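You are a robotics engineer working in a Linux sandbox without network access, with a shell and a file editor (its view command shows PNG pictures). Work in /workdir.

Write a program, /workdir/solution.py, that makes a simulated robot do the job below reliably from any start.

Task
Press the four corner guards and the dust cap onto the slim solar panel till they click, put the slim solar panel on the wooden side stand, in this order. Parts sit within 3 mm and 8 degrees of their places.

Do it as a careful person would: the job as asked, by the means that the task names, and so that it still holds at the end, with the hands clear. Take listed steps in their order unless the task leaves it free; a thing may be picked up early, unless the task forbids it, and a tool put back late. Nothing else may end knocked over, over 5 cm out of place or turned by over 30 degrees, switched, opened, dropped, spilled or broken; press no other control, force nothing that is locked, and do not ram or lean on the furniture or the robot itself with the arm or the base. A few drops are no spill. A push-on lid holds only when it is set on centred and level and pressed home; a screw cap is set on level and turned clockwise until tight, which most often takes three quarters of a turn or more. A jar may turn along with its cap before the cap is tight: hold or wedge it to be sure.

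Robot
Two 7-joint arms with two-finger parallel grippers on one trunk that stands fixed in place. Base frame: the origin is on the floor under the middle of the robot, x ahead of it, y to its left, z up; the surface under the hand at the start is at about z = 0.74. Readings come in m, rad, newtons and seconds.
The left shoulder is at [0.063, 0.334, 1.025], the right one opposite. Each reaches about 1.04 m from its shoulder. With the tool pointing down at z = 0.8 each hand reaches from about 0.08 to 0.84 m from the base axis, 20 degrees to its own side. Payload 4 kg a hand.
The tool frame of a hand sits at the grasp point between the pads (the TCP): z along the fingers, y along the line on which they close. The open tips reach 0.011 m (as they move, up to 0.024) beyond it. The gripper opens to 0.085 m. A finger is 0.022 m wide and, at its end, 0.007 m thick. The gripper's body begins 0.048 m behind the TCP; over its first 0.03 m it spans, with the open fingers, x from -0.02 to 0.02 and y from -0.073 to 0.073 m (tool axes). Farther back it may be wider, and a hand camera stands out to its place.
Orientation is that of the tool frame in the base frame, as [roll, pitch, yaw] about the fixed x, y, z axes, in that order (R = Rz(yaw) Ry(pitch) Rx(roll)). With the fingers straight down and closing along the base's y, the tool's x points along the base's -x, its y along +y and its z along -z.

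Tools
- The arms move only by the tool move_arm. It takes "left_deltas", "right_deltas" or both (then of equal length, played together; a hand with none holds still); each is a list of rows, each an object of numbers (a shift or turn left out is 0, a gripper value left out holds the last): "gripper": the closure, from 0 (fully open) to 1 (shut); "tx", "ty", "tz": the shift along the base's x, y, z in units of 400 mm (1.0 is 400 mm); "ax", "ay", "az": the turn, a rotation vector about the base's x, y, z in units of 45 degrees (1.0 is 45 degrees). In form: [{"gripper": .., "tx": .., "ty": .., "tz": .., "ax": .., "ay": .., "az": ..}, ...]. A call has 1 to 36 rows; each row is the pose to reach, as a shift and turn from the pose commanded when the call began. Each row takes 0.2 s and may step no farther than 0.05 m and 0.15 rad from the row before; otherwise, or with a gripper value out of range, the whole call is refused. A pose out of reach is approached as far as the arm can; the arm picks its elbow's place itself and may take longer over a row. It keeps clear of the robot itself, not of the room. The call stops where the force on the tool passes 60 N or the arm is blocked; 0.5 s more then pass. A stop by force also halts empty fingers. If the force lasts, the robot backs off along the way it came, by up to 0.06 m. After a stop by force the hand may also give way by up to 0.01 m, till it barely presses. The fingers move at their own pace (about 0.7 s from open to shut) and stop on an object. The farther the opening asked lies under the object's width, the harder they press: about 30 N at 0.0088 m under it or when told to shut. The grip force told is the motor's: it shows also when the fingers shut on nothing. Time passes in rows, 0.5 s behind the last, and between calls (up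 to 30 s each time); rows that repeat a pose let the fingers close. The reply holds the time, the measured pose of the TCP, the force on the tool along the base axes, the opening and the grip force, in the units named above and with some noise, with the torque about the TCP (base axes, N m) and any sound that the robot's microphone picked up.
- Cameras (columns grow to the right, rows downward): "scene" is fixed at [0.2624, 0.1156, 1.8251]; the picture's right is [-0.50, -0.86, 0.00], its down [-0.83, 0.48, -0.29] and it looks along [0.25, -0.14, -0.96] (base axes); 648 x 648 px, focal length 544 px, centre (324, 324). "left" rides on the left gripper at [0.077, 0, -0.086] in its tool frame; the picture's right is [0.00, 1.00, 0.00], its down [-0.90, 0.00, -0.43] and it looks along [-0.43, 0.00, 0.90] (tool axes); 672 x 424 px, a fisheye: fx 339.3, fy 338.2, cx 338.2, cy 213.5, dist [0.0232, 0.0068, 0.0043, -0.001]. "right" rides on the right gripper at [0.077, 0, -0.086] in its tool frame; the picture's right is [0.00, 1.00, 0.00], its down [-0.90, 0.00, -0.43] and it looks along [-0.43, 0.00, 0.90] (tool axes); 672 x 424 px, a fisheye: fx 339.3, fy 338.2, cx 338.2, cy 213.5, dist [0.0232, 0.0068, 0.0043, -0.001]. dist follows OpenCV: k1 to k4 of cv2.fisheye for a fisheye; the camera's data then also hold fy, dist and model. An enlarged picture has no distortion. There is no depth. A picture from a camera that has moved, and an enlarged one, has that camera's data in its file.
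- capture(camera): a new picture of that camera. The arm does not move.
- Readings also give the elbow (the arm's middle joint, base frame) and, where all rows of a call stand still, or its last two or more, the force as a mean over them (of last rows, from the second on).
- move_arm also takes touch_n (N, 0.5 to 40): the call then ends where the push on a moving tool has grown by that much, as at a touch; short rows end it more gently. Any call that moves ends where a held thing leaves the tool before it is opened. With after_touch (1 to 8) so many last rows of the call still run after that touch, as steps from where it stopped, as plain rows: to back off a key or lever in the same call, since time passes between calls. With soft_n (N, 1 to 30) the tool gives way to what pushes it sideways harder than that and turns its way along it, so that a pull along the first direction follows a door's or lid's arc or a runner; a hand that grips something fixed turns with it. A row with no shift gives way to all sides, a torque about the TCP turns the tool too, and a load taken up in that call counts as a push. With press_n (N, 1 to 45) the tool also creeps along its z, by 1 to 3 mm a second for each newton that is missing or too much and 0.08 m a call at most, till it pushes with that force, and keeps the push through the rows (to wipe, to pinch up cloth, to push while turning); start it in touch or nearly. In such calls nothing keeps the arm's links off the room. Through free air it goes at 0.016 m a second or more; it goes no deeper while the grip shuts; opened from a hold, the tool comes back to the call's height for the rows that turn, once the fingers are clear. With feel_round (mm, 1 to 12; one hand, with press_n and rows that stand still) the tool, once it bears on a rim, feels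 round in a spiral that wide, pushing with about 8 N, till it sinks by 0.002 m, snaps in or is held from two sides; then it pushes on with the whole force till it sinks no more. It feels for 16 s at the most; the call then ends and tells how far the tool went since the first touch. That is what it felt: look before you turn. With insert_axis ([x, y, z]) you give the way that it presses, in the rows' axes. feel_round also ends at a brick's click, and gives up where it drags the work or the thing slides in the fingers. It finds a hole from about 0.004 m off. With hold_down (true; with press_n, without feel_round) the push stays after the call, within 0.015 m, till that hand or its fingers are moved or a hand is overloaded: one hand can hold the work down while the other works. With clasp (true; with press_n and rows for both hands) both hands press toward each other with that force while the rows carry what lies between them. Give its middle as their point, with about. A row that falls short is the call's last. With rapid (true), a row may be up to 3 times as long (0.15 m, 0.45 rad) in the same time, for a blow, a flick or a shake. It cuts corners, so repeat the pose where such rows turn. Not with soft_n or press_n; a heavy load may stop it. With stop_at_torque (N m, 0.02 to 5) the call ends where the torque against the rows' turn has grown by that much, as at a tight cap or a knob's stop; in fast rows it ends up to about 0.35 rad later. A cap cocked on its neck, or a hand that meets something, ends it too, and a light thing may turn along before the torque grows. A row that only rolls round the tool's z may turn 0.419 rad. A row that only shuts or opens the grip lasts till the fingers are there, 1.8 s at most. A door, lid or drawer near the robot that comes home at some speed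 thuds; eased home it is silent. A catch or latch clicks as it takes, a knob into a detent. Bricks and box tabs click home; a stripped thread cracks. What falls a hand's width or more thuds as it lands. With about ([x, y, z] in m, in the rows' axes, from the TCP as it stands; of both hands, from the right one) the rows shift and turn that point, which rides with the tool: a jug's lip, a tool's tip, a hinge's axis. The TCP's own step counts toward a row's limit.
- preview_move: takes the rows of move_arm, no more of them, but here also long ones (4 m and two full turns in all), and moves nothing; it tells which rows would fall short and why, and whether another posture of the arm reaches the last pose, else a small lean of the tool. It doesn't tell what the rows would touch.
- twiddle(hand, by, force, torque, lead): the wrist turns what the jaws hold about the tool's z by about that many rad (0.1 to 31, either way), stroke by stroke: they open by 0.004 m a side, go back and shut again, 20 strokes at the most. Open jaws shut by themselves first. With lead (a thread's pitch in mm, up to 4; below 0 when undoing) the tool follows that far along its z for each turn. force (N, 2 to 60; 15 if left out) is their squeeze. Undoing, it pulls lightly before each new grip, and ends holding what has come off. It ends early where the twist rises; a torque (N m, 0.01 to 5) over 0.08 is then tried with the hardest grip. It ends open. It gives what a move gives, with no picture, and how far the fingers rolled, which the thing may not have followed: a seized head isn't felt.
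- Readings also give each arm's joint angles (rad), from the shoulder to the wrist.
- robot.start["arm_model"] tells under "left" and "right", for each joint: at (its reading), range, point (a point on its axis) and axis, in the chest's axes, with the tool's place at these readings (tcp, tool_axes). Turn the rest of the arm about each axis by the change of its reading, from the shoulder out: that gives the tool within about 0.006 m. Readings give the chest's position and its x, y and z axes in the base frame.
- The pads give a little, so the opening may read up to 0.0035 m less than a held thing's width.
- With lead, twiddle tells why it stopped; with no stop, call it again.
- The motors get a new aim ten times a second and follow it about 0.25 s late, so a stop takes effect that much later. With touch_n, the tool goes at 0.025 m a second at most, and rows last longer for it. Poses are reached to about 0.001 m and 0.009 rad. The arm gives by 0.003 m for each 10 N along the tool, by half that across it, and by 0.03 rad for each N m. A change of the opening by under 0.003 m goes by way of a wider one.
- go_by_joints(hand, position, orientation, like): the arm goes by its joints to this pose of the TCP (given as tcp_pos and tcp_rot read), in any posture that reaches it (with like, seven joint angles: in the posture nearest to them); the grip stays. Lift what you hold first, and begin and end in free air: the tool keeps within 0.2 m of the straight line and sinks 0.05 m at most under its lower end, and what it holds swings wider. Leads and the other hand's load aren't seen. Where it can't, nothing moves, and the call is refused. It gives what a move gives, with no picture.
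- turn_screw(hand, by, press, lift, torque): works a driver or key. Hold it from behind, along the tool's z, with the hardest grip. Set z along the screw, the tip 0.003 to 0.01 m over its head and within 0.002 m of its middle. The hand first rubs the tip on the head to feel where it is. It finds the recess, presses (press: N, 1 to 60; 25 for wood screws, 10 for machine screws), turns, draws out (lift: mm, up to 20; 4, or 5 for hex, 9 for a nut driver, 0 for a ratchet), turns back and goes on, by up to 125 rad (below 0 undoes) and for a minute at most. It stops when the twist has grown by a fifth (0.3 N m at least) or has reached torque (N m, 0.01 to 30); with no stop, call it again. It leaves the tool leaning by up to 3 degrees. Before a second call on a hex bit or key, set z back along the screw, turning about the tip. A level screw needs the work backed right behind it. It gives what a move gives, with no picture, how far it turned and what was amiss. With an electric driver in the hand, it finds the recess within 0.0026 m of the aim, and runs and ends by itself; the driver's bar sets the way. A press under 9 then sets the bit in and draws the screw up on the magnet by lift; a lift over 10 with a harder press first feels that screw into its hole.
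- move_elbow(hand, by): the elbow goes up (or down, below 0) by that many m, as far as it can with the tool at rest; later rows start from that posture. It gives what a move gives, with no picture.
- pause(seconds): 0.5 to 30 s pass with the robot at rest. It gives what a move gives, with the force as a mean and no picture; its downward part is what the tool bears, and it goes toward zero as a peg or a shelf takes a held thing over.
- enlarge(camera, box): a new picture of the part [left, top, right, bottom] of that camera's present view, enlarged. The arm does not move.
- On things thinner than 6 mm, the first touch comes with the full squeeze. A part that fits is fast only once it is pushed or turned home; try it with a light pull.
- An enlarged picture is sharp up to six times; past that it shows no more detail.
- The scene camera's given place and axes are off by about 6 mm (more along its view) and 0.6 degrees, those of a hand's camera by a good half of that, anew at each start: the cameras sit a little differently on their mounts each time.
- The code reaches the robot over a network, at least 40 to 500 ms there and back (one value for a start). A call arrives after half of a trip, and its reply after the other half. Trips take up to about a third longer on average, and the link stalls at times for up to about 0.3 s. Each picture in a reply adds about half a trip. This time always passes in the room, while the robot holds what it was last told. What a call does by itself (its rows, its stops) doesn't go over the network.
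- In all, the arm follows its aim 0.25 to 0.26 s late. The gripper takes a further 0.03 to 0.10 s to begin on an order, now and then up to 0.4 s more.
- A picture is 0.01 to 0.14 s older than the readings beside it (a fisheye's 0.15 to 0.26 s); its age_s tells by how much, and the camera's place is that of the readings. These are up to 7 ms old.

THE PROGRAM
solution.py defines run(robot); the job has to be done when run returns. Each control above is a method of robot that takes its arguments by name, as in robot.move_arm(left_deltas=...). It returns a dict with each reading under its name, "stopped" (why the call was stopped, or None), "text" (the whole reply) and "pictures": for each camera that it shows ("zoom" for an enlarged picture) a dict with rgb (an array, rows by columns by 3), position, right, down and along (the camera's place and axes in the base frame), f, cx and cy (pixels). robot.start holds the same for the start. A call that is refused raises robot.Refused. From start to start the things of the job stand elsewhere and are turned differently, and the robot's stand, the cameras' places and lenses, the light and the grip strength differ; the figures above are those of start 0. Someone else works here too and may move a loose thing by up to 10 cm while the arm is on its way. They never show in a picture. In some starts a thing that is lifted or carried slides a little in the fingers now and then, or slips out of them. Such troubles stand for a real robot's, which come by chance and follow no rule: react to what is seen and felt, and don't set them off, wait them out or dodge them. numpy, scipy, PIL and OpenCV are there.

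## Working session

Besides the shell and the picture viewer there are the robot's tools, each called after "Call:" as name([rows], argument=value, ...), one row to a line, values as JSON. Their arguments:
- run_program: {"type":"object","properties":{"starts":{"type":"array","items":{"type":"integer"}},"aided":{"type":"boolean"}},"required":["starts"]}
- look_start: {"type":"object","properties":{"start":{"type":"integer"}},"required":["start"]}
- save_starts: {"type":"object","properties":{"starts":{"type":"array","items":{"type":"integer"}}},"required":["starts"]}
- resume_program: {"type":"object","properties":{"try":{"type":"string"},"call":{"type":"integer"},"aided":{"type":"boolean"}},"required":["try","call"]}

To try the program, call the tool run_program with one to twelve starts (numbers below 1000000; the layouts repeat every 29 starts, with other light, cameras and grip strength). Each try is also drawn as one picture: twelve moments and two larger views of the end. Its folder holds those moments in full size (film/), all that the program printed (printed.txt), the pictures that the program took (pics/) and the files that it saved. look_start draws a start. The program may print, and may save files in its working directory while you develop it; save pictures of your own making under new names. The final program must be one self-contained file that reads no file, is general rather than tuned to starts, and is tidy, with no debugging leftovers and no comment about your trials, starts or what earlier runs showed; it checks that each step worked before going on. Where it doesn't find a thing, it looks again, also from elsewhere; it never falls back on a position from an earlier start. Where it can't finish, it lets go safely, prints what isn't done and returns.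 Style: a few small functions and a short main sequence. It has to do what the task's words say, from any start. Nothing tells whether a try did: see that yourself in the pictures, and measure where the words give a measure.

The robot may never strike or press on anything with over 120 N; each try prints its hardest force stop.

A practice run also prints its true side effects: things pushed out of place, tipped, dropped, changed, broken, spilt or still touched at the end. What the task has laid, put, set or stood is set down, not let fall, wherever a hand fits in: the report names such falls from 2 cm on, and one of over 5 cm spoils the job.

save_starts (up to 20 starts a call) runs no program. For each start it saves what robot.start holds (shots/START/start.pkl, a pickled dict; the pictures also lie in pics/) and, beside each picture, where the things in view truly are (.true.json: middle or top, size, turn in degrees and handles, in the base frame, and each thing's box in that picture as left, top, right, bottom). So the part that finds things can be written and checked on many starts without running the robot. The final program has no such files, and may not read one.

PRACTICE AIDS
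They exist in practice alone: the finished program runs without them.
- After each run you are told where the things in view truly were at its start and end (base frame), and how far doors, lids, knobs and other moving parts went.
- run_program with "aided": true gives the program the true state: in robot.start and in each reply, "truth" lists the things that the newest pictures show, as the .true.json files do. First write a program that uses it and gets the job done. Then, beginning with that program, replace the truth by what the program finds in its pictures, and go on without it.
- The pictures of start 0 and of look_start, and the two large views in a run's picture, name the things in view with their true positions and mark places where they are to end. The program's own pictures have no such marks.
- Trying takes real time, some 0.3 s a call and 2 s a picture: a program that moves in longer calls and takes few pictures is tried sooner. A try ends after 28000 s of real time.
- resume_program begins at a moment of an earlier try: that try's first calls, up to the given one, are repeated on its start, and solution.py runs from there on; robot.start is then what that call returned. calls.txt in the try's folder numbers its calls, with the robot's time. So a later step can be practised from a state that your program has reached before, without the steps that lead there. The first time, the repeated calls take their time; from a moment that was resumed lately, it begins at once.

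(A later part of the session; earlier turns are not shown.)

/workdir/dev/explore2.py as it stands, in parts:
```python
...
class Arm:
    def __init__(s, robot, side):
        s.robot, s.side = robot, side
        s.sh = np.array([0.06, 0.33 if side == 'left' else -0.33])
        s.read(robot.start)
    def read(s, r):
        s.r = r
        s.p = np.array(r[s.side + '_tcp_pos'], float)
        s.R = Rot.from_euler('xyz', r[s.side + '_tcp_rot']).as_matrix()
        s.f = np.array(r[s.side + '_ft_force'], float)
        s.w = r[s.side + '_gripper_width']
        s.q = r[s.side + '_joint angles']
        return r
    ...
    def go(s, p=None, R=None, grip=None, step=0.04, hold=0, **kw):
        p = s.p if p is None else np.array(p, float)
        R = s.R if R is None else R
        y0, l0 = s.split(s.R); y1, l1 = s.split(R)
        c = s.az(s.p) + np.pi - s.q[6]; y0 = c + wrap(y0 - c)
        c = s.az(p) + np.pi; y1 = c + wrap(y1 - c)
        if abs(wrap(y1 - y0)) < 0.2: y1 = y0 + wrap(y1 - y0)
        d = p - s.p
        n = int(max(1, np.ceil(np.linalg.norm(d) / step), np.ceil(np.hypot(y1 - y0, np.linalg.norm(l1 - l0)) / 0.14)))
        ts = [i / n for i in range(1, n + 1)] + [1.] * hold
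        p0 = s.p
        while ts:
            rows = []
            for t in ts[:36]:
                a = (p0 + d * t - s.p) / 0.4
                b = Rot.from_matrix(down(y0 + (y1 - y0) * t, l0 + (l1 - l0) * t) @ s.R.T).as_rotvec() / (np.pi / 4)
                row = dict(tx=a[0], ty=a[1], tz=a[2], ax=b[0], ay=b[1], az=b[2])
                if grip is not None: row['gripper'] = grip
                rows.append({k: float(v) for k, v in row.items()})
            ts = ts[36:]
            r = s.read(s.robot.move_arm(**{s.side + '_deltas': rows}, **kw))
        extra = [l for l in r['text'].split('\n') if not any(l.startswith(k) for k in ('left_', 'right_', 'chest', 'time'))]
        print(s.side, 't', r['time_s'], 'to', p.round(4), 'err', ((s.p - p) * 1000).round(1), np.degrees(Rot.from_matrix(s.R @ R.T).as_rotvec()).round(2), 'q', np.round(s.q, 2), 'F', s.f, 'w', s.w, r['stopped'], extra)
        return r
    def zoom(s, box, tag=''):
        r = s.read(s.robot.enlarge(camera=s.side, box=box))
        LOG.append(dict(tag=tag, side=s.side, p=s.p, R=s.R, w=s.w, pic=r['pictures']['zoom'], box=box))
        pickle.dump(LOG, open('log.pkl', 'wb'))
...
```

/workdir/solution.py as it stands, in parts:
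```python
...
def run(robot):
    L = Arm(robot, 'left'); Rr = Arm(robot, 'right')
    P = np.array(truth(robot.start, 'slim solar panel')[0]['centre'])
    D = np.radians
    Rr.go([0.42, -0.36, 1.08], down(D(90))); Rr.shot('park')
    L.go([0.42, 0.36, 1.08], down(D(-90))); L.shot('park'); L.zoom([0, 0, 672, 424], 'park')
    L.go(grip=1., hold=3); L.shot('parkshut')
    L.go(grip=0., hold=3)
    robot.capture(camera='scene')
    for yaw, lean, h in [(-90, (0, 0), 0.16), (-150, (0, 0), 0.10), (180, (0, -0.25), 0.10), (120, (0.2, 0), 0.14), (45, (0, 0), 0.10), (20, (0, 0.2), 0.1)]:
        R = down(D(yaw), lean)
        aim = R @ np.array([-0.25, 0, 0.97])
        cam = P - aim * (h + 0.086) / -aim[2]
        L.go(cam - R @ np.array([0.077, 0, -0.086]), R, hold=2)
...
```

Call:
run_program(starts=[2], aided=true)

```text
start 2: the program crashed; ended at 4 s after 2 calls; force stops 0; side effects: none; picture: runs/004_start2/film.png
truly, at the start (base frame, m): corner guard middle [0.668, 0.135, 0.754], turned -163.0 degrees; corner guard middle [0.375, -0.002, 0.754], turned 137.0 degrees; corner guard middle [0.428, 0.112, 0.754], turned -40.0 degrees; corner guard middle [0.406, 0.213, 0.754], turned 152.0 degrees; dust cap middle [0.347, 0.073, 0.748], turned -33.0 degrees; slim solar panel middle [0.558, 0.098, 0.777], turned -90.0 degrees; wooden side stand top [0.518, -0.247, 0.764], turned -90.0 degrees
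truly, at the end (base frame, m): corner guard middle [0.668, 0.135, 0.754], turned -163.0 degrees; corner guard middle [0.375, -0.002, 0.754], turned 137.0 degrees; corner guard middle [0.428, 0.112, 0.754], turned -40.0 degrees; corner guard middle [0.406, 0.213, 0.754], turned 152.0 degrees; dust cap middle [0.347, 0.073, 0.748], turned -33.0 degrees; slim solar panel middle [0.558, 0.098, 0.777], turned -90.0 degrees; wooden side stand top [0.518, -0.247, 0.764], turned -90.0 degrees; spring plunger middle [0.418, -0.497, 0.773], turned -90.0 degrees; spring plunger middle [0.468, -0.497, 0.773], turned -90.0 degrees; spring plunger middle [0.518, -0.497, 0.773], turned -90.0 degrees; spring plunger middle [0.568, -0.497, 0.773], turned -90.0 degrees; plunger holder middle [0.518, -0.497, 0.748], turned -90.0 degrees; spring plunger middle [0.618, -0.497, 0.773], turned -90.0 degrees
right t 3.6 to [ 0.42 -0.36  1.08] err [ 4.9 62.6  3.8] [ 2.000e-02  9.000e-02 -2.408e+01] q [-0.65  1.04 -2.14  1.57  0.96  2.05  3.06] F [ 0.2  0.7 -0.3] w 0.0854 None ['right hand out of reach, approached as far as the arm can: row 9 (row 9: joint 6, 7 at its end (1 is at the shoulder); short by 0.004 m and 0.035 rad)', "right joints allow a turn about the tool's z of: [6.283, 0.0]"]
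Traceback (most recent call last):
  File "solution.py", line 67, in run
    Rr.go([0.42, -0.36, 1.08], down(D(90))); Rr.shot('park')
                                             ~~~~~~~^^^^^^^^
  File "solution.py", line 57, in shot
    r = s.read(s.robot.capture(camera=s.side))
  File "solution.py", line 15, in read
    s.p = np.array(r[s.side + '_tcp_pos'], float)
                   ~^^^^^^^^^^^^^^^^^^^^^
KeyError: 'right_tcp_pos'
```

```bash
cd /workdir; python3 - <<'E'
for f in ['dev/explore2.py','solution.py']:
    s=open(f).read()
    s=s.replace("r = s.read(s.robot.enlarge(camera=s.side, box=box))","r = s.robot.enlarge(camera=s.side, box=box)")
    s=s.replace("r = s.read(s.robot.capture(camera=s.side))","r = s.robot.capture(camera=s.side)")
    s=s.replace("np.pi - s.q[6]","np.pi + s.sg * s.q[6]")
    s=s.replace("        s.read(robot.start)\n","        m = robot.start['arm_model'][side]; s.sg = -np.sign(np.dot(m['axis'][6], m['tool_axes'][2]))\n        s.read(robot.start)\n")
    s=s.replace("0.42, -0.36, 1.08","0.48, -0.36, 1.05").replace("0.42, 0.36, 1.08","0.48, 0.36, 1.05")
    open(f,'w').write(s)
E
```

```text
(no output)
```

Call:
run_program(starts=[2], aided=true)

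```text
start 2: the program ran to its end; ended at 77 s after 46 calls; force stops 0; side effects: none; picture: runs/005_start2/film.png
truly, at the start (base frame, m): corner guard middle [0.668, 0.135, 0.754], turned -163.0 degrees; corner guard middle [0.375, -0.002, 0.754], turned 137.0 degrees; corner guard middle [0.428, 0.112, 0.754], turned -40.0 degrees; corner guard middle [0.406, 0.213, 0.754], turned 152.0 degrees; dust cap middle [0.347, 0.073, 0.748], turned -33.0 degrees; slim solar panel middle [0.558, 0.098, 0.777], turned -90.0 degrees; wooden side stand top [0.518, -0.247, 0.764], turned -90.0 degrees
truly, at the end (base frame, m): corner guard middle [0.668, 0.135, 0.754], turned -163.0 degrees; corner guard middle [0.375, -0.002, 0.754], turned 137.0 degrees; corner guard middle [0.428, 0.112, 0.754], turned -40.0 degrees; corner guard middle [0.406, 0.213, 0.754], turned 152.0 degrees; dust cap middle [0.347, 0.073, 0.748], turned -33.0 degrees; slim solar panel middle [0.558, 0.098, 0.777], turned -90.0 degrees; wooden side stand top [0.518, -0.247, 0.764], turned -90.0 degrees; spring plunger middle [0.468, -0.497, 0.773], turned -90.0 degrees; spring plunger middle [0.518, -0.497, 0.773], turned -90.0 degrees; spring plunger middle [0.418, -0.497, 0.773], turned -90.0 degrees; spring plunger middle [0.568, -0.497, 0.773], turned -90.0 degrees; plunger holder middle [0.518, -0.497, 0.748], turned -90.0 degrees; spring plunger middle [0.618, -0.497, 0.773], turned -90.0 degrees; union nut middle [0.403, -0.646, 0.747], turned 90.0 degrees
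l's z of: [3.84, -4.014]"]
left t 47.0 to [ 0.5888 -0.0058  0.831 ] err [-0.1 -0.   0.5] [-0.09 -0.03  0.09] q [ 0.26  1.07 -0.78  1.04  0.71  1.27  1.84] F [-0.3  0.3 -0.3] w 0.0851 None ["left joints allow a turn about the tool's z of: [1.396, -5.585]"]
left t 51.8 to [ 0.5272 -0.0058  0.831 ] err [-0.6  0.5 -0.5] [ 0.13  0.08 -0.28] q [ 0.48  0.85 -0.27  1.3   0.24  1.02 -0.44] F [-0.2  1.  -1.3] w 0.0851 None ["left joints allow a turn about the tool's z of: [4.014, -3.316]"]
left t 52.8 to [ 0.5266 -0.0053  0.8605] err [0.4 0.5 0.2] [0. 0. 0.] q [ 0.48  0.81 -0.28  1.27  0.23  1.09 -0.43] F [ 0.1  0.  -0.2] w 0.0848 None ["left joints allow a turn about the tool's z of: [4.014, -3.316]"]
left t 55.2 to [0.409  0.2113 0.808 ] err [ 0.6 -1.9 -2.8] [-0.06 -0.29  0.09] q [ 0.11  0.56 -0.3   2.09  0.32  0.54 -0.12] F [-1.2  0.1  0.2] w 0.0852 None ["left joints allow a turn about the tool's z of: [4.014, -4.363]"]
left t 57.6 to [0.4093 0.2139 0.808 ] err [-0.6  1.2  1.9] [-0.2  -0.05  0.18] q [ 0.25  0.52 -0.09  2.09  0.08  0.53 -0.66] F [-0.6 -0.3 -0.3] w 0.0852 None ["left joints allow a turn about the tool's z of: [4.887, -3.665]"]
left t 60.0 to [0.4077 0.216  0.808 ] err [1.  0.9 1.1] [-0.15  0.19 -0.07] q [ 0.39  0.52  0.11  2.1  -0.12  0.53 -1.24] F [ 0.5 -0.1  0.1] w 0.0852 None ["left joints allow a turn about the tool's z of: [5.585, -2.793]"]
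left t 62.5 to [0.4051 0.2163 0.808 ] err [-0.4 -0.2  0.5] [ 0.01 -0.03 -0.09] q [ 0.57  0.53  0.35  2.12 -0.33  0.55 -1.82] F [ 0.1 -0.6  0.3] w 0.0852 None ["left joints allow a turn about the tool's z of: [6.283, -2.094]"]
left t 68.5 to [0.4066 0.2096 0.808 ] err [-0.9 -0.6  0. ] [ 0.13 -0.07  0.02] q [-0.07  0.6  -0.56  2.08  0.56  0.61  0.52] F [0.3 0.  0. ] w 0.0852 None ["left joints allow a turn about the tool's z of: [3.142, -5.236]"]
left t 71.1 to [0.4038 0.2103 0.808 ] err [ 0. -0. -1.] [ 0.15 -0.    0.11] q [-0.21  0.68 -0.78  2.09  0.76  0.69  1.18] F [-1.2  0.8 -0.9] w 0.0852 None ["left joints allow a turn about the tool's z of: [2.269, -6.109]"]
left t 73.1 to [0.3448 0.0703 0.802 ] err [ 0.7 -0.9  0.6] [-0.31 -0.01 -0.23] q [ 0.21  0.71 -0.76  2.02  0.75  0.71  0.82] F [ 0.1 -0.4 -1. ] w 0.0852 None ["left joints allow a turn about the tool's z of: [2.618, -5.76]"]
left t 77.3 to [0.3504 0.0724 0.802 ] err [-0.2  0.6 -0.2] [-0.09  0.02  0.2 ] q [ 0.59  0.58 -0.18  2.03  0.18  0.55 -0.72] F [-0.4  0.6 -0.6] w 0.0852 None ["left joints allow a turn about the tool's z of: [4.712, -3.665]"]
```

```bash
cd /workdir; d=$(ls -d runs/* | tail -1); ls $d; cut -c1-330 $d/printed.txt
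```

```text
calls.txt
film
film.png
log.pkl
pics
printed.txt
solution.py
right t 7.4 to [ 0.48 -0.36  1.05] err [-0.4  0.5 -0.8] [ 0.    0.09 -0.01] q [ 0.16  0.28  0.32  1.53 -0.09  1.35 -1.41] F [ 0.4  0.5 -0.3] w 0.0854 None ["right joints allow a turn about the tool's z of: [1.745, -4.712]"]
left t 15.0 to [0.48 0.36 1.05] err [-0.1  0.  -0.5] [-0.23  0.03  0.24] q [ 0.12  0.28  0.26  1.53 -0.08  1.35 -1.42] F [ 0.  -0.5 -0.9] w 0.0852 None ["left joints allow a turn about the tool's z of: [4.712, -1.745]"]
left t 17.5 to [0.4799 0.36   1.0495] err [ 0.1  0.1 -0.2] [ 0.06 -0.07 -0.23] q [ 0.12  0.28  0.26  1.53 -0.08  1.35 -1.42] F [ 0.1  0.1 -0.7] w 0.0 None ["left joints allow a turn about the tool's z of: [4.712, -1.745]"]
left t 19.7 to [0.48   0.3601 1.0493] err [0. 0. 0.] [0. 0. 0.] q [ 0.12  0.28  0.26  1.53 -0.08  1.35 -1.42] F [-0.2  0.8 -0.1] w 0.0851 None ["left joints allow a turn about the tool's z of: [4.712, -1.745]"]
left t 22.5 to [0.558  0.0844 0.937 ] err [ 1.6 -0.8 -0.7] [0.06 0.03 0.01] q [ 0.55  0.67  0.17  1.25 -0.11  1.23 -1.95] F [-0.7  0.1 -0.4] w 0.0851 None ["left joints allow a turn about the tool's z of: [5.76, -1.571]"]
left t 25.3 to [0.5328 0.0835 0.877 ] err [-1.3  1.4  1.5] [ 0.19 -0.15 -0.09] q [ 0.43  0.68 -0.09  1.44  0.07  1.02 -1.05] F [-0.1 -0.5 -0.3] w 0.0851 None ["left joints allow a turn about the tool's z of: [4.887, -2.793]"]
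left t 27.5 to [0.5051 0.098  0.8606] err [ 0.1 -1.1 -0.1] [-0.2   0.   -0.17] q [ 0.49  0.55 -0.1   1.83  0.33  0.58 -0.83] F [ 0.3 -0.2 -0.2] w 0.0851 None ["left joints allow a turn about the tool's z of: [4.538, -3.491]"]
left t 30.2 to [0.5506 0.0796 0.932 ] err [ 0.1  0.1 -1.9] [ 0.21 -0.11  0.16] q [ 0.37  0.78 -0.4   1.15  0.44  1.41  0.25] F [-0.2 -0.8  0.4] w 0.0851 None ["left joints allow a turn about the tool's z of: [3.142, -4.189]"]
left t 33.4 to [0.5785 0.1185 0.877 ] err [-0.3  0.1  1.7] [0.06 0.23 0.18] q [ 0.    0.88 -0.78  1.3   0.61  1.21  1.54] F [ 0.  -0.6  0.7] w 0.0851 None ["left joints allow a turn about the tool's z of: [1.745, -5.585]"]
left t 35.4 to [0.6048 0.1084 0.8643] err [-1.8  0.6 -0.6] [-0.13  0.09 -0.04] q [ 0.06  1.1  -0.85  0.91  0.62  1.54  2.1 ] F [ 0.3 -0.1 -0.5] w 0.0851 None ["left joints allow a turn about the tool's z of: [1.047, -5.76]"]
left t 37.4 to [0.5888 0.2242 0.831 ] err [ 0.6 -1.4  1. ] [-0.03 -0.19 -0.2 ] q [-0.25  0.94 -0.86  1.44  0.75  1.11  2.05] F [ 0.4  0.2 -0.5] w 0.0851 None ["left joints allow a turn about the tool's z of: [1.222, -6.283]"]
left t 42.2 to [0.5272 0.2242 0.831 ] err [ 1.2  0.3 -0.7] [-0.19  0.07  0.12] q [ 0.06  0.67 -0.24  1.68  0.2   0.81 -0.04] F [ 0.  -1.  -0.4] w 0.0851 None ["left joints allow a turn about the tool's z of: [3.84, -4.014]"]
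left t 47.0 to [ 0.5888 -0.0058  0.831 ] err [-0.1 -0.   0.5] [-0.09 -0.03  0.09] q [ 0.26  1.07 -0.78  1.04  0.71  1.27  1.84] F [-0.3  0.3 -0.3] w 0.0851 None ["left joints allow a turn about the tool's z of: [1.396, -5.585]"]
left t 51.8 to [ 0.5272 -0.0058  0.831 ] err [-0.6  0.5 -0.5] [ 0.13  0.08 -0.28] q [ 0.48  0.85 -0.27  1.3   0.24  1.02 -0.44] F [-0.2  1.  -1.3] w 0.0851 None ["left joints allow a turn about the tool's z of: [4.014, -3.316]"]
left t 52.8 to [ 0.5266 -0.0053  0.8605] err [0.4 0.5 0.2] [0. 0. 0.] q [ 0.48  0.81 -0.28  1.27  0.23  1.09 -0.43] F [ 0.1  0.  -0.2] w 0.0848 None ["left joints allow a turn about the tool's z of: [4.014, -3.316]"]
left t 55.2 to [0.409  0.2113 0.808 ] err [ 0.6 -1.9 -2.8] [-0.06 -0.29  0.09] q [ 0.11  0.56 -0.3   2.09  0.32  0.54 -0.12] F [-1.2  0.1  0.2] w 0.0852 None ["left joints allow a turn about the tool's z of: [4.014, -4.363]"]
left t 57.6 to [0.4093 0.2139 0.808 ] err [-0.6  1.2  1.9] [-0.2  -0.05  0.18] q [ 0.25  0.52 -0.09  2.09  0.08  0.53 -0.66] F [-0.6 -0.3 -0.3] w 0.0852 None ["left joints allow a turn about the tool's z of: [4.887, -3.665]"]
left t 60.0 to [0.4077 0.216  0.808 ] err [1.  0.9 1.1] [-0.15  0.19 -0.07] q [ 0.39  0.52  0.11  2.1  -0.12  0.53 -1.24] F [ 0.5 -0.1  0.1] w 0.0852 None ["left joints allow a turn about the tool's z of: [5.585, -2.793]"]
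left t 62.5 to [0.4051 0.2163 0.808 ] err [-0.4 -0.2  0.5] [ 0.01 -0.03 -0.09] q [ 0.57  0.53  0.35  2.12 -0.33  0.55 -1.82] F [ 0.1 -0.6  0.3] w 0.0852 None ["left joints allow a turn about the tool's z of: [6.283, -2.094]"]
left t 68.5 to [0.4066 0.2096 0.808 ] err [-0.9 -0.6  0. ] [ 0.13 -0.07  0.02] q [-0.07  0.6  -0.56  2.08  0.56  0.61  0.52] F [0.3 0.  0. ] w 0.0852 None ["left joints allow a turn about the tool's z of: [3.142, -5.236]"]
left t 71.1 to [0.4038 0.2103 0.808 ] err [ 0. -0. -1.] [ 0.15 -0.    0.11] q [-0.21  0.68 -0.78  2.09  0.76  0.69  1.18] F [-1.2  0.8 -0.9] w 0.0852 None ["left joints allow a turn about the tool's z of: [2.269, -6.109]"]
left t 73.1 to [0.3448 0.0703 0.802 ] err [ 0.7 -0.9  0.6] [-0.31 -0.01 -0.23] q [ 0.21  0.71 -0.76  2.02  0.75  0.71  0.82] F [ 0.1 -0.4 -1. ] w 0.0852 None ["left joints allow a turn about the tool's z of: [2.618, -5.76]"]
left t 77.3 to [0.3504 0.0724 0.802 ] err [-0.2  0.6 -0.2] [-0.09  0.02  0.2 ] q [ 0.59  0.58 -0.18  2.03  0.18  0.55 -0.72] F [-0.4  0.6 -0.6] w 0.0852 None ["left joints allow a turn about the tool's z of: [4.712, -3.665]"]
```

```bash
cd /workdir; cat > dev/logm.py <<'E'
import sys,pickle
from PIL import Image, ImageDraw
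L=pickle.load(open(sys.argv[1],'rb')); out,cols,size=sys.argv[2],int(sys.argv[3]),int(sys.argv[4])
idx=[int(a) for a in sys.argv[5:]] or range(len(L))
ims=[Image.fromarray(L[i]['pic']['rgb']) for i in idx]
ims=[i.resize((size,int(i.height*size/i.width)),Image.LANCZOS) if i.width!=size else i for i in ims]
h=max(i.height for i in ims)
m=Image.new('RGB',(size*cols,h*((len(ims)+cols-1)//cols)))
for k,i in enumerate(ims):
    ImageDraw.Draw(i).text((3,3),f"{idx[k]} {L[idx[k]]['tag']}",fill=(255,0,255))
    m.paste(i,(size*(k%cols),h*(k//cols)))
m.save(out)
E
python3 dev/logm.py runs/005_start2/log.pkl v/m.png 2 672 0 1 2 3; python3 dev/logm.py runs/005_start2/log.pkl v/m2.png 3 560 4 5 6 7 8 9 10 11 12;  python3 -c "
import pickle
for i,l in enumerate(pickle.load(open('runs/005_start2/log.pkl','rb'))):
    p=l['pic']; print(i,l['tag'],p['rgb'].shape,p['f'],p['cx'],p['cy'],p.get('fy'),(l['R'].T@(p['position']-l['p'])).round(4),(l['R'].T@p['along']).round(4),(l['R'].T@p['right']).round(4))"
```

```text
0 park (424, 672, 3) 339.3 338.2 213.5 338.2 [ 0.0768  0.0003 -0.0861] [-4.322e-01 -3.000e-04  9.017e-01] [-4.e-04  1.e+00  2.e-04]
1 park (424, 672, 3) 339.3 338.2 213.5 338.2 [ 0.0765  0.0004 -0.0856] [-4.291e-01  8.000e-04  9.032e-01] [-0.002   1.     -0.0018]
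2 park (672, 672, 3) 156.7 335.8 335.8 None [ 0.0765  0.0005 -0.0856] [-4.289e-01  1.000e-04  9.033e-01] [-0.0031  1.     -0.0016]
3 parkshut (424, 672, 3) 339.3 338.2 213.5 338.2 [ 0.0764  0.0003 -0.0856] [-4.296e-01  1.000e-04  9.030e-01] [ 1.e-04  1.e+00 -0.e+00]
4 panel (672, 672, 3) 320.9 340.3 338.6 None [ 0.0764  0.0002 -0.0857] [-4.277e-01  8.000e-04  9.040e-01] [-5.0e-04  1.0e+00 -1.1e-03]
5 panel (672, 672, 3) 320.9 340.3 338.6 None [ 0.0763  0.0005 -0.0854] [-0.4302 -0.001   0.9027] [-0.     1.     0.001]
6 panel (672, 672, 3) 320.9 340.3 338.6 None [ 0.0766  0.0005 -0.0854] [-0.4302 -0.0012  0.9027] [8.0e-04 1.0e+00 1.7e-03]
7 panel (672, 672, 3) 320.9 340.3 338.6 None [ 0.0772  0.0002 -0.0856] [-4.309e-01 -2.000e-04  9.024e-01] [7.e-04 1.e+00 8.e-04]
8 panel (672, 672, 3) 320.9 340.3 338.6 None [ 0.077  -0.0002 -0.0853] [-4.323e-01  5.000e-04  9.017e-01] [ 2.e-04  1.e+00 -5.e-04]
9 panel (672, 672, 3) 320.9 340.3 338.6 None [ 0.0771 -0.0006 -0.0854] [-0.4324  0.0013  0.9018] [-0.      1.     -0.0016]
10 end (672, 672, 3) 931.3 343.1 490.4 None [ 0.0768 -0.0002 -0.0854] [-0.4314  0.0015  0.9022] [-1.0e-04  1.0e+00 -1.7e-03]
11 end (672, 672, 3) 931.3 343.1 490.4 None [ 0.0768  0.0004 -0.0853] [-0.4303 -0.0012  0.9027] [-1.3e-03  1.0e+00  7.0e-04]
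12 end (672, 672, 3) 931.3 343.1 490.4 None [ 0.0771 -0.0002 -0.0856] [-4.307e-01  7.000e-04  9.025e-01] [ 8.e-04  1.e+00 -4.e-04]
13 end (672, 672, 3) 931.3 343.1 490.4 None [ 0.0769  0.0002 -0.0856] [-0.4298 -0.0021  0.9029] [-0.      1.      0.0023]
14 guard (672, 672, 3) 1843.3 348.2 185.1 None [ 0.0769  0.0005 -0.0855] [-0.4313 -0.0021  0.9023] [-4.0e-04  1.0e+00  2.1e-03]
15 guard (672, 672, 3) 1843.3 348.2 185.1 None [ 0.0767  0.0005 -0.0853] [-0.4297 -0.002   0.9029] [-0.      1.      0.0021]
16 guard (672, 672, 3) 1843.3 348.2 185.1 None [ 0.0763  0.0003 -0.0854] [-4.288e-01  6.000e-04  9.033e-01] [ 4.e-04  1.e+00 -4.e-04]
17 guard (672, 672, 3) 1843.3 348.2 185.1 None [ 0.076  -0.0001 -0.0854] [-4.288e-01  9.000e-04  9.034e-01] [-4.0e-04  1.0e+00 -1.1e-03]
18 guard (672, 672, 3) 1843.3 348.2 185.1 None [ 0.0773 -0.0004 -0.0856] [-4.312e-01 -2.000e-04  9.023e-01] [-2.e-04  1.e+00  1.e-04]
19 guard (672, 672, 3) 1843.3 348.2 185.1 None [ 0.0773 -0.0001 -0.0854] [-4.314e-01  6.000e-04  9.022e-01] [ 9.e-04  1.e+00 -1.e-04]
20 cap (672, 672, 3) 1843.3 348.2 185.1 None [ 0.0773 -0.0003 -0.0856] [-0.4315  0.001   0.9022] [ 3.000e-04  9.999e-01 -1.000e-03]
21 cap (672, 672, 3) 1843.3 348.2 185.1 None [ 0.0769  0.     -0.0853] [-4.309e-01 -6.000e-04  9.024e-01] [-3.e-04  1.e+00  5.e-04]
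```

View /workdir/v/m.png

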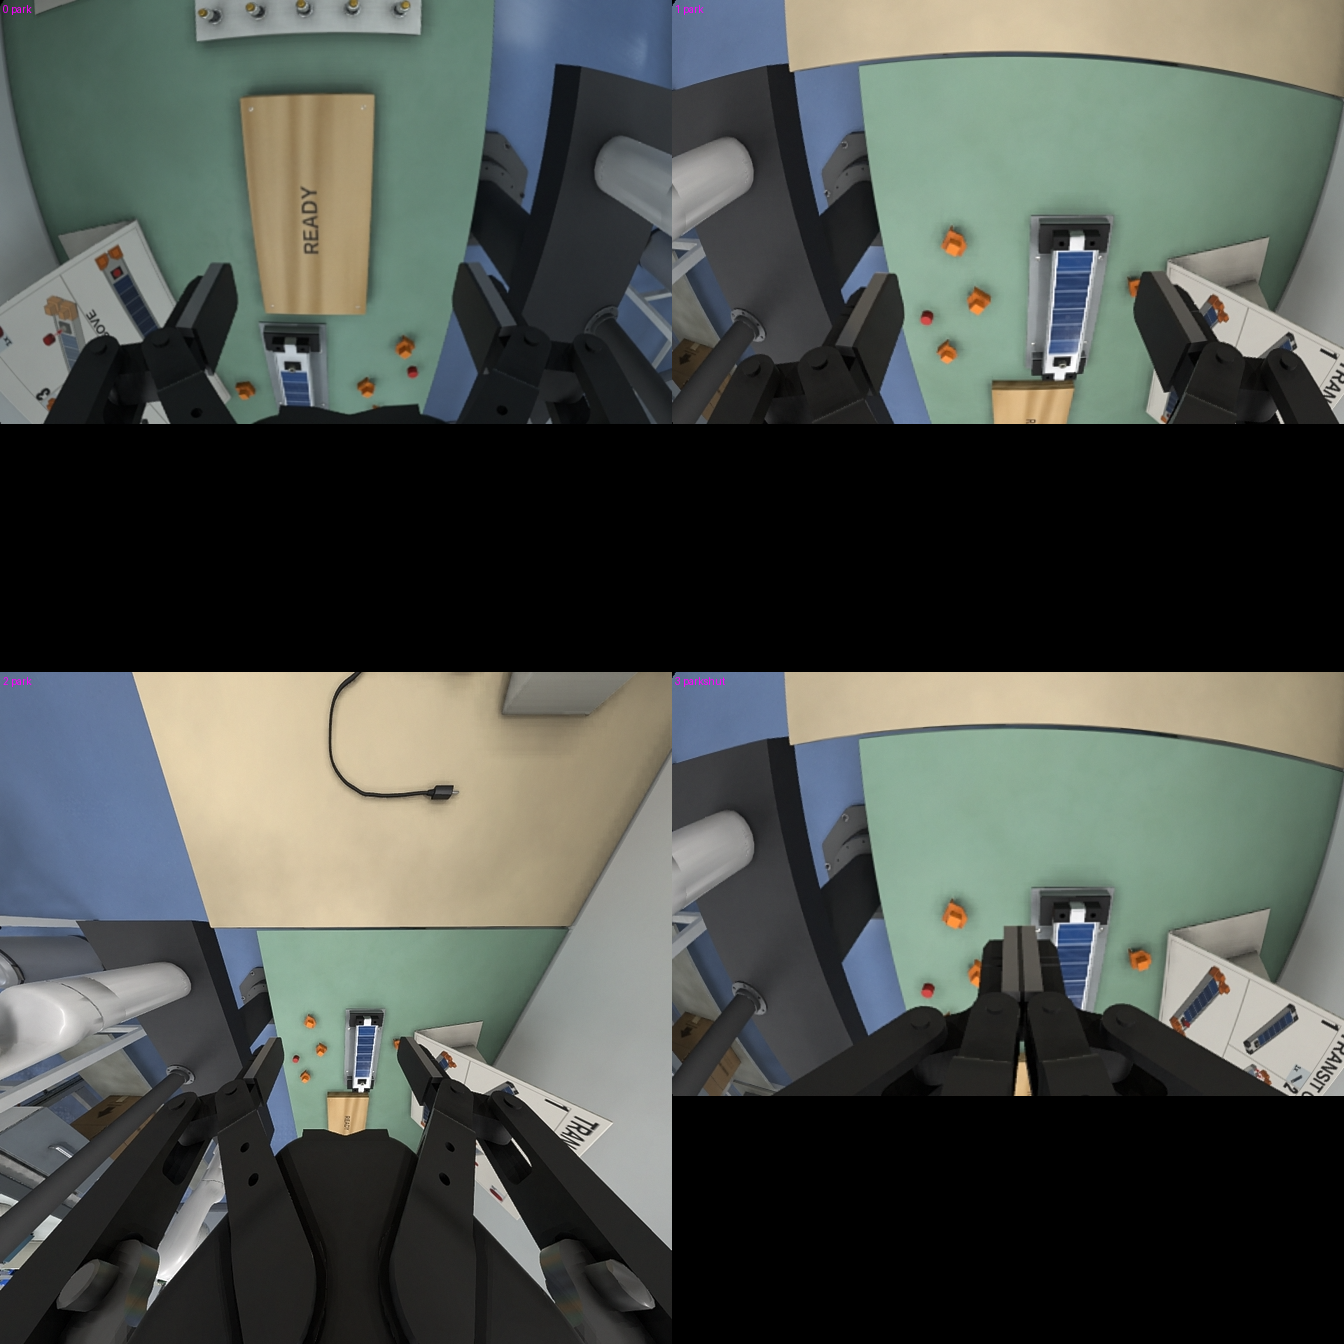

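View /workdir/v/m2.png

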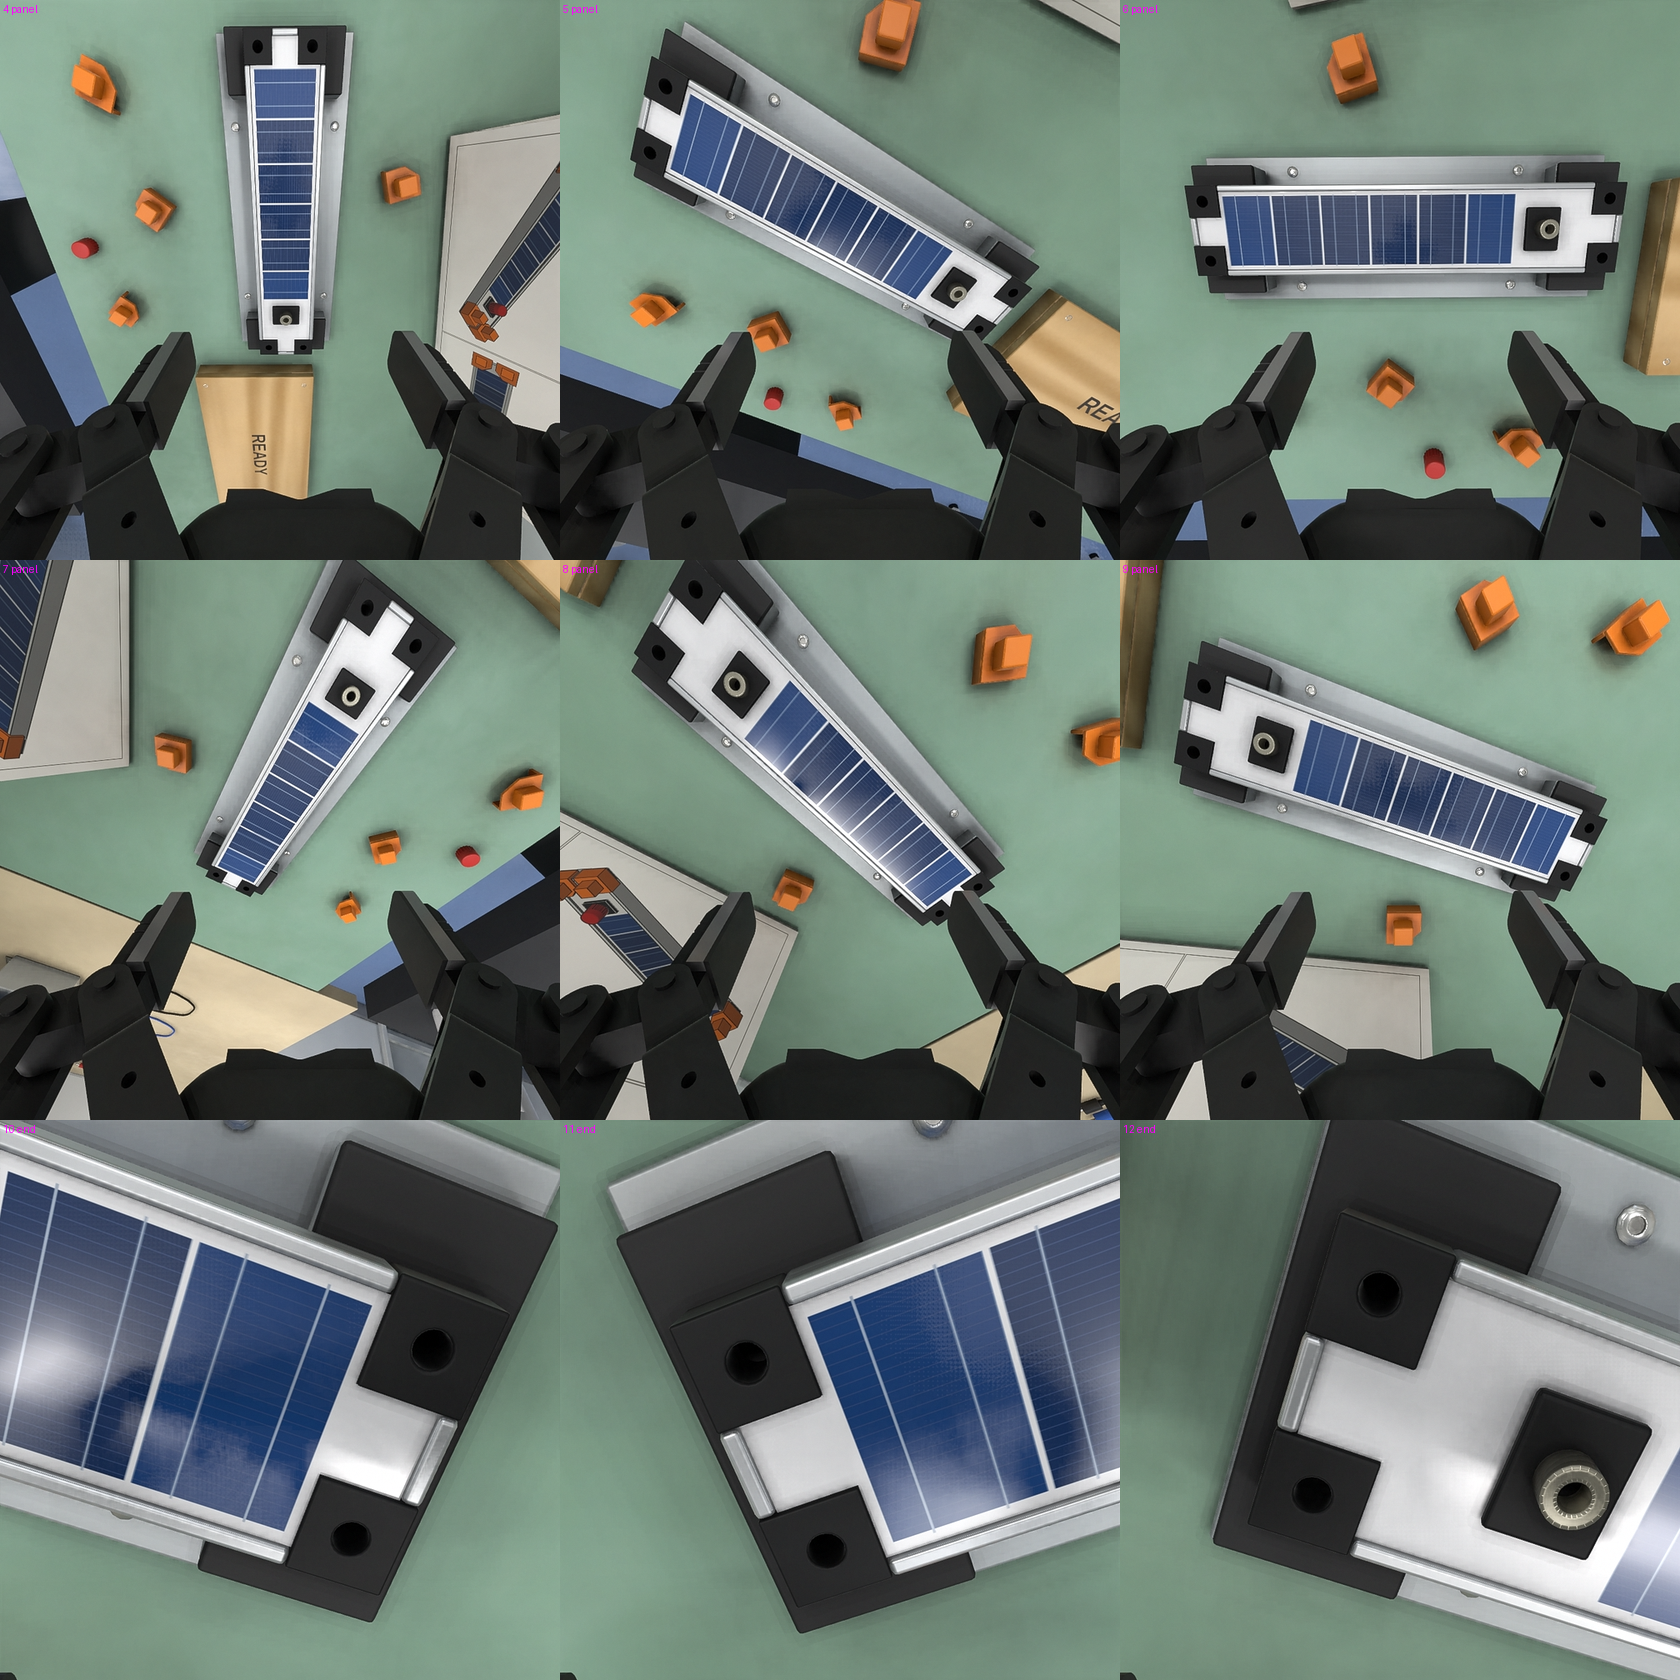

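```bash
cd /workdir; cat > dev/ba0.py <<'E'
import pickle, numpy as np, cv2
from scipy.optimize import least_squares
from scipy.spatial.transform import Rotation as Rot
L=pickle.load(open('runs/005_start2/log.pkl','rb'))
def proj(p,X,c=np.zeros(6)):
    A=np.array([p['right'],p['down'],p['along']])
    q=((X-p['position'])@A.T-c[:3])@Rot.from_rotvec(c[3:]).as_matrix()
    return q[...,:2]/q[...,2:]*p['f']+[p['cx'],p['cy']]
P=np.array([0.558,0.098,0.782])
H=np.array([P+[a*0.018,b*0.129,0] for a in(-1,1) for b in(-1,1)])
obs=[]
for i in range(4,14):
    p=L[i]['pic']; g=cv2.GaussianBlur(p['rgb'].mean(2).astype(np.float32),(0,0),0.7)
    for k,h in enumerate(H):
        u=proj(p,h); r=0.004*p['f']/np.linalg.norm(h-p['position'])
        if not(2*r<u[0]<672-2*r and 2*r<u[1]<672-2*r): continue
        R=int(2.6*r); x0,y0=max(0,int(u[0])-R),max(0,int(u[1])-R); w=g[y0:y0+2*R,x0:x0+2*R]
        b=cv2.GaussianBlur(w,(0,0),r/2); yy,xx=np.unravel_index(b.argmin(),b.shape)
        lo=w[yy,xx]; hi=np.median(w[(w<80)])
        m=(w<(lo+hi)/2+2).astype(np.uint8); n,lab,st,ce=cv2.connectedComponentsWithStats(m)
        j=lab[yy,xx]; cs=cv2.findContours((lab==j).astype(np.uint8),cv2.RETR_EXTERNAL,cv2.CHAIN_APPROX_NONE)[0]
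        M=cv2.moments(cv2.convexHull(cs[0])); c=np.array([M['m10'],M['m01']])/max(M['m00'],1e-9)+[x0,y0]
        rr=np.sqrt(st[j,4]/np.pi)/r
        print(i,k,(c-u).round(1),round(rr,2),round(lo),round(hi))
        if 0.75<rr<1.15: obs.append((i,k,c))
for off in (0,-0.5,0.5):
  def res(x): return np.concatenate([proj(L[i]['pic'],x[6:].reshape(4,3)[k],x[:6])+off-c for i,k,c in obs])
  s=least_squares(res,np.r_[np.zeros(6),H.ravel()],loss='soft_l1',f_scale=0.5,x_scale='jac')
  print(off,s.x[:3]*1000,np.degrees(s.x[3:6]),s.x[6:].reshape(4,3).round(4),np.abs(s.fun).mean())
print(np.c_[[o[0] for o in obs],s.fun.reshape(-1,2).round(1)].T)
E
python3 dev/ba0.py | tail -32; python3 dev/logm.py runs/005_start2/log.pkl v/m2.png 4 450 14 15 16 17 18 19 20 21
```

```text
8 2 [-0.7 -1.7] 1.41 1 38
8 3 [6.8 3.1] 0.87 2 43
9 0 [-0.3 -3.3] 1.35 1 41
9 1 [ 9.6 -0.9] 0.86 2 44
9 2 [-0.9  1.9] 1.25 1 39
9 3 [8.8 3.1] 0.96 4 45
10 1 [ 33.4 -10.4] 0.9 1 32
10 3 [24.7  7.8] 0.88 3 45
11 1 [18.1  8.7] 0.86 1 41
11 3 [11.2 -7.2] 0.92 2 39
12 0 [ 16.5 -16.3] 0.88 1 33
12 2 [9.6 5.5] 0.88 4 35
13 0 [32.7  3.3] 0.89 1 35
13 2 [ 27.5 -14.2] 0.93 3 33
0 [-3.32891876  0.19144133  3.90881561] [0.35045819 0.01869171 0.30736349] [[ 0.5388 -0.0321  0.7805]
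 [ 0.5389  0.2278  0.7806]
 [ 0.577  -0.0319  0.7811]
 [ 0.577   0.2279  0.7808]] 0.36051467492249817
-0.5 [-3.14789609  0.23891172  4.42059461] [ 0.4893258  -0.08530755  0.30671075] [[ 0.5388 -0.0321  0.78  ]
 [ 0.5389  0.2278  0.7801]
 [ 0.577  -0.0319  0.7806]
 [ 0.577   0.2279  0.7803]] 0.3665185945318926
0.5 [-3.5126066   0.15296875  3.38800579] [0.21378531 0.1239817  0.30750426] [[ 0.5388 -0.0321  0.781 ]
 [ 0.5388  0.2278  0.7811]
 [ 0.577  -0.0319  0.7816]
 [ 0.577   0.2279  0.7813]] 0.354902315609804
[[ 4.   4.   5.   6.   6.   6.   7.   8.   8.   9.   9.  10.  10.  11.
  11.  12.  12.  13.  13. ]
 [-0.5 -0.2 -0.6  0.3  0.3  1.2 -0.3  0.5 -0.6  0.4 -0.3 -0.3 -0.2 -0.2
  -0.2  0.1  1.4  0.   0.1]
 [ 0.3  0.3  0.2  0.5  0.2  0.3  0.2 -0.8 -0.2 -0.8 -0.6  0.2  0.1  0.
   0.2  0.1 -0.1 -0.3 -0.4]]
```

View /workdir/v/m2.png

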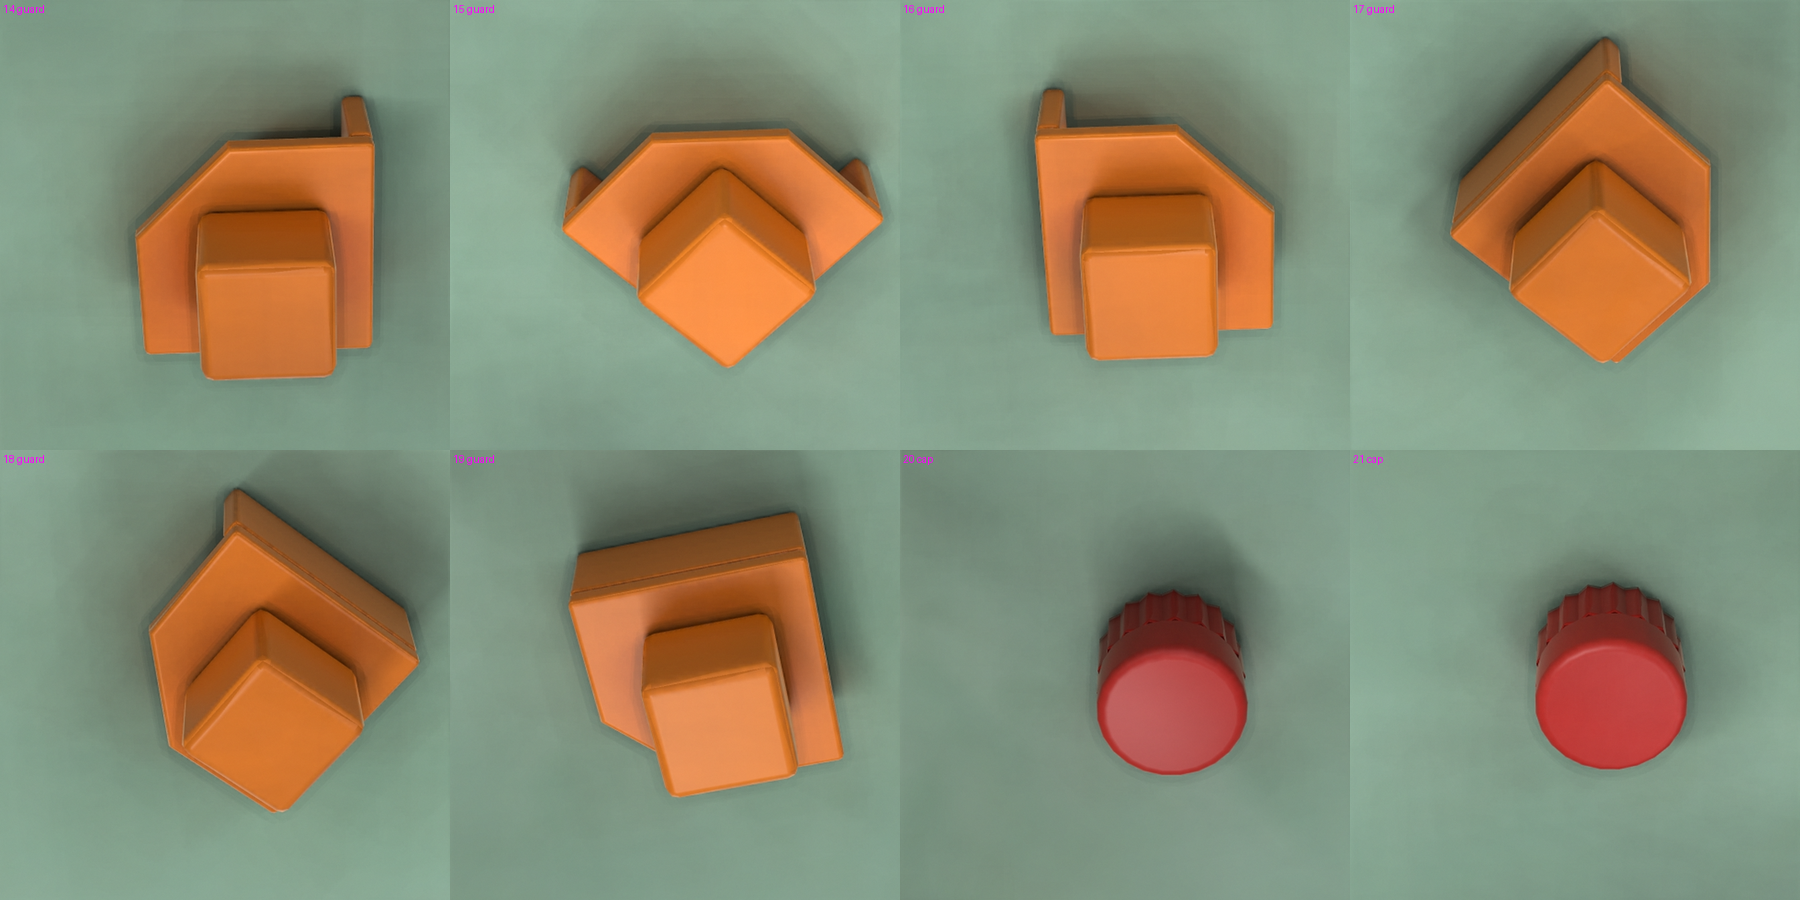

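```bash
cd /workdir; cat > dev/ortho0.py <<'E'
import pickle, numpy as np, cv2
from scipy.spatial.transform import Rotation as Rot
L=pickle.load(open('runs/005_start2/log.pkl','rb'))
C=np.r_[np.array([-3.33,0.19,3.91])/1000,np.radians([0.35,0.019,0.307])]
def proj(p,X,c=C):
    A=np.array([p['right'],p['down'],p['along']])
    q=((X-p['position'])@A.T-c[:3])@Rot.from_rotvec(c[3:]).as_matrix()
    return q[...,:2]/q[...,2:]*p['f']+[p['cx'],p['cy']]
if __name__=='__main__':
  P=np.array([0.5579,0.0979,0.7808]); out=[]
  for i,(a0,a1) in [(10,(-150,-60)),(11,(-150,-60)),(12,(60,150)),(13,(60,150))]:
    s=9
    a,b=np.meshgrid(np.arange(a0*s,a1*s)/s/1000,np.arange(-50*s,50*s)/s/1000)
    X=P+np.stack([b,-a,0*a],-1)
    u=proj(L[i]['pic'],X).astype(np.float32)
    im=cv2.remap(L[i]['pic']['rgb'],u[...,0],u[...,1],cv2.INTER_LINEAR)
    im=(255*(im/255.)**0.6).astype(np.uint8)
    for k in range(a0,a1,10):
        cv2.line(im,((k-a0)*s,0),((k-a0)*s,900),(255,0,255),1); cv2.putText(im,str(k),((k-a0)*s+2,14),0,0.5,(255,255,0))
    for k in range(-50,50,10):
        cv2.line(im,(0,(k+50)*s),(900,(k+50)*s),(255,0,255),1); cv2.putText(im,str(k),(2,(k+50)*s+14),0,0.5,(255,255,0))
    out.append(im)
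  cv2.imwrite('v/m.png',np.vstack([np.hstack([out[0],out[2]]),np.hstack([out[1],out[3]])])[...,::-1])
E
python3 dev/ortho0.py
```

```text
(no output)
```

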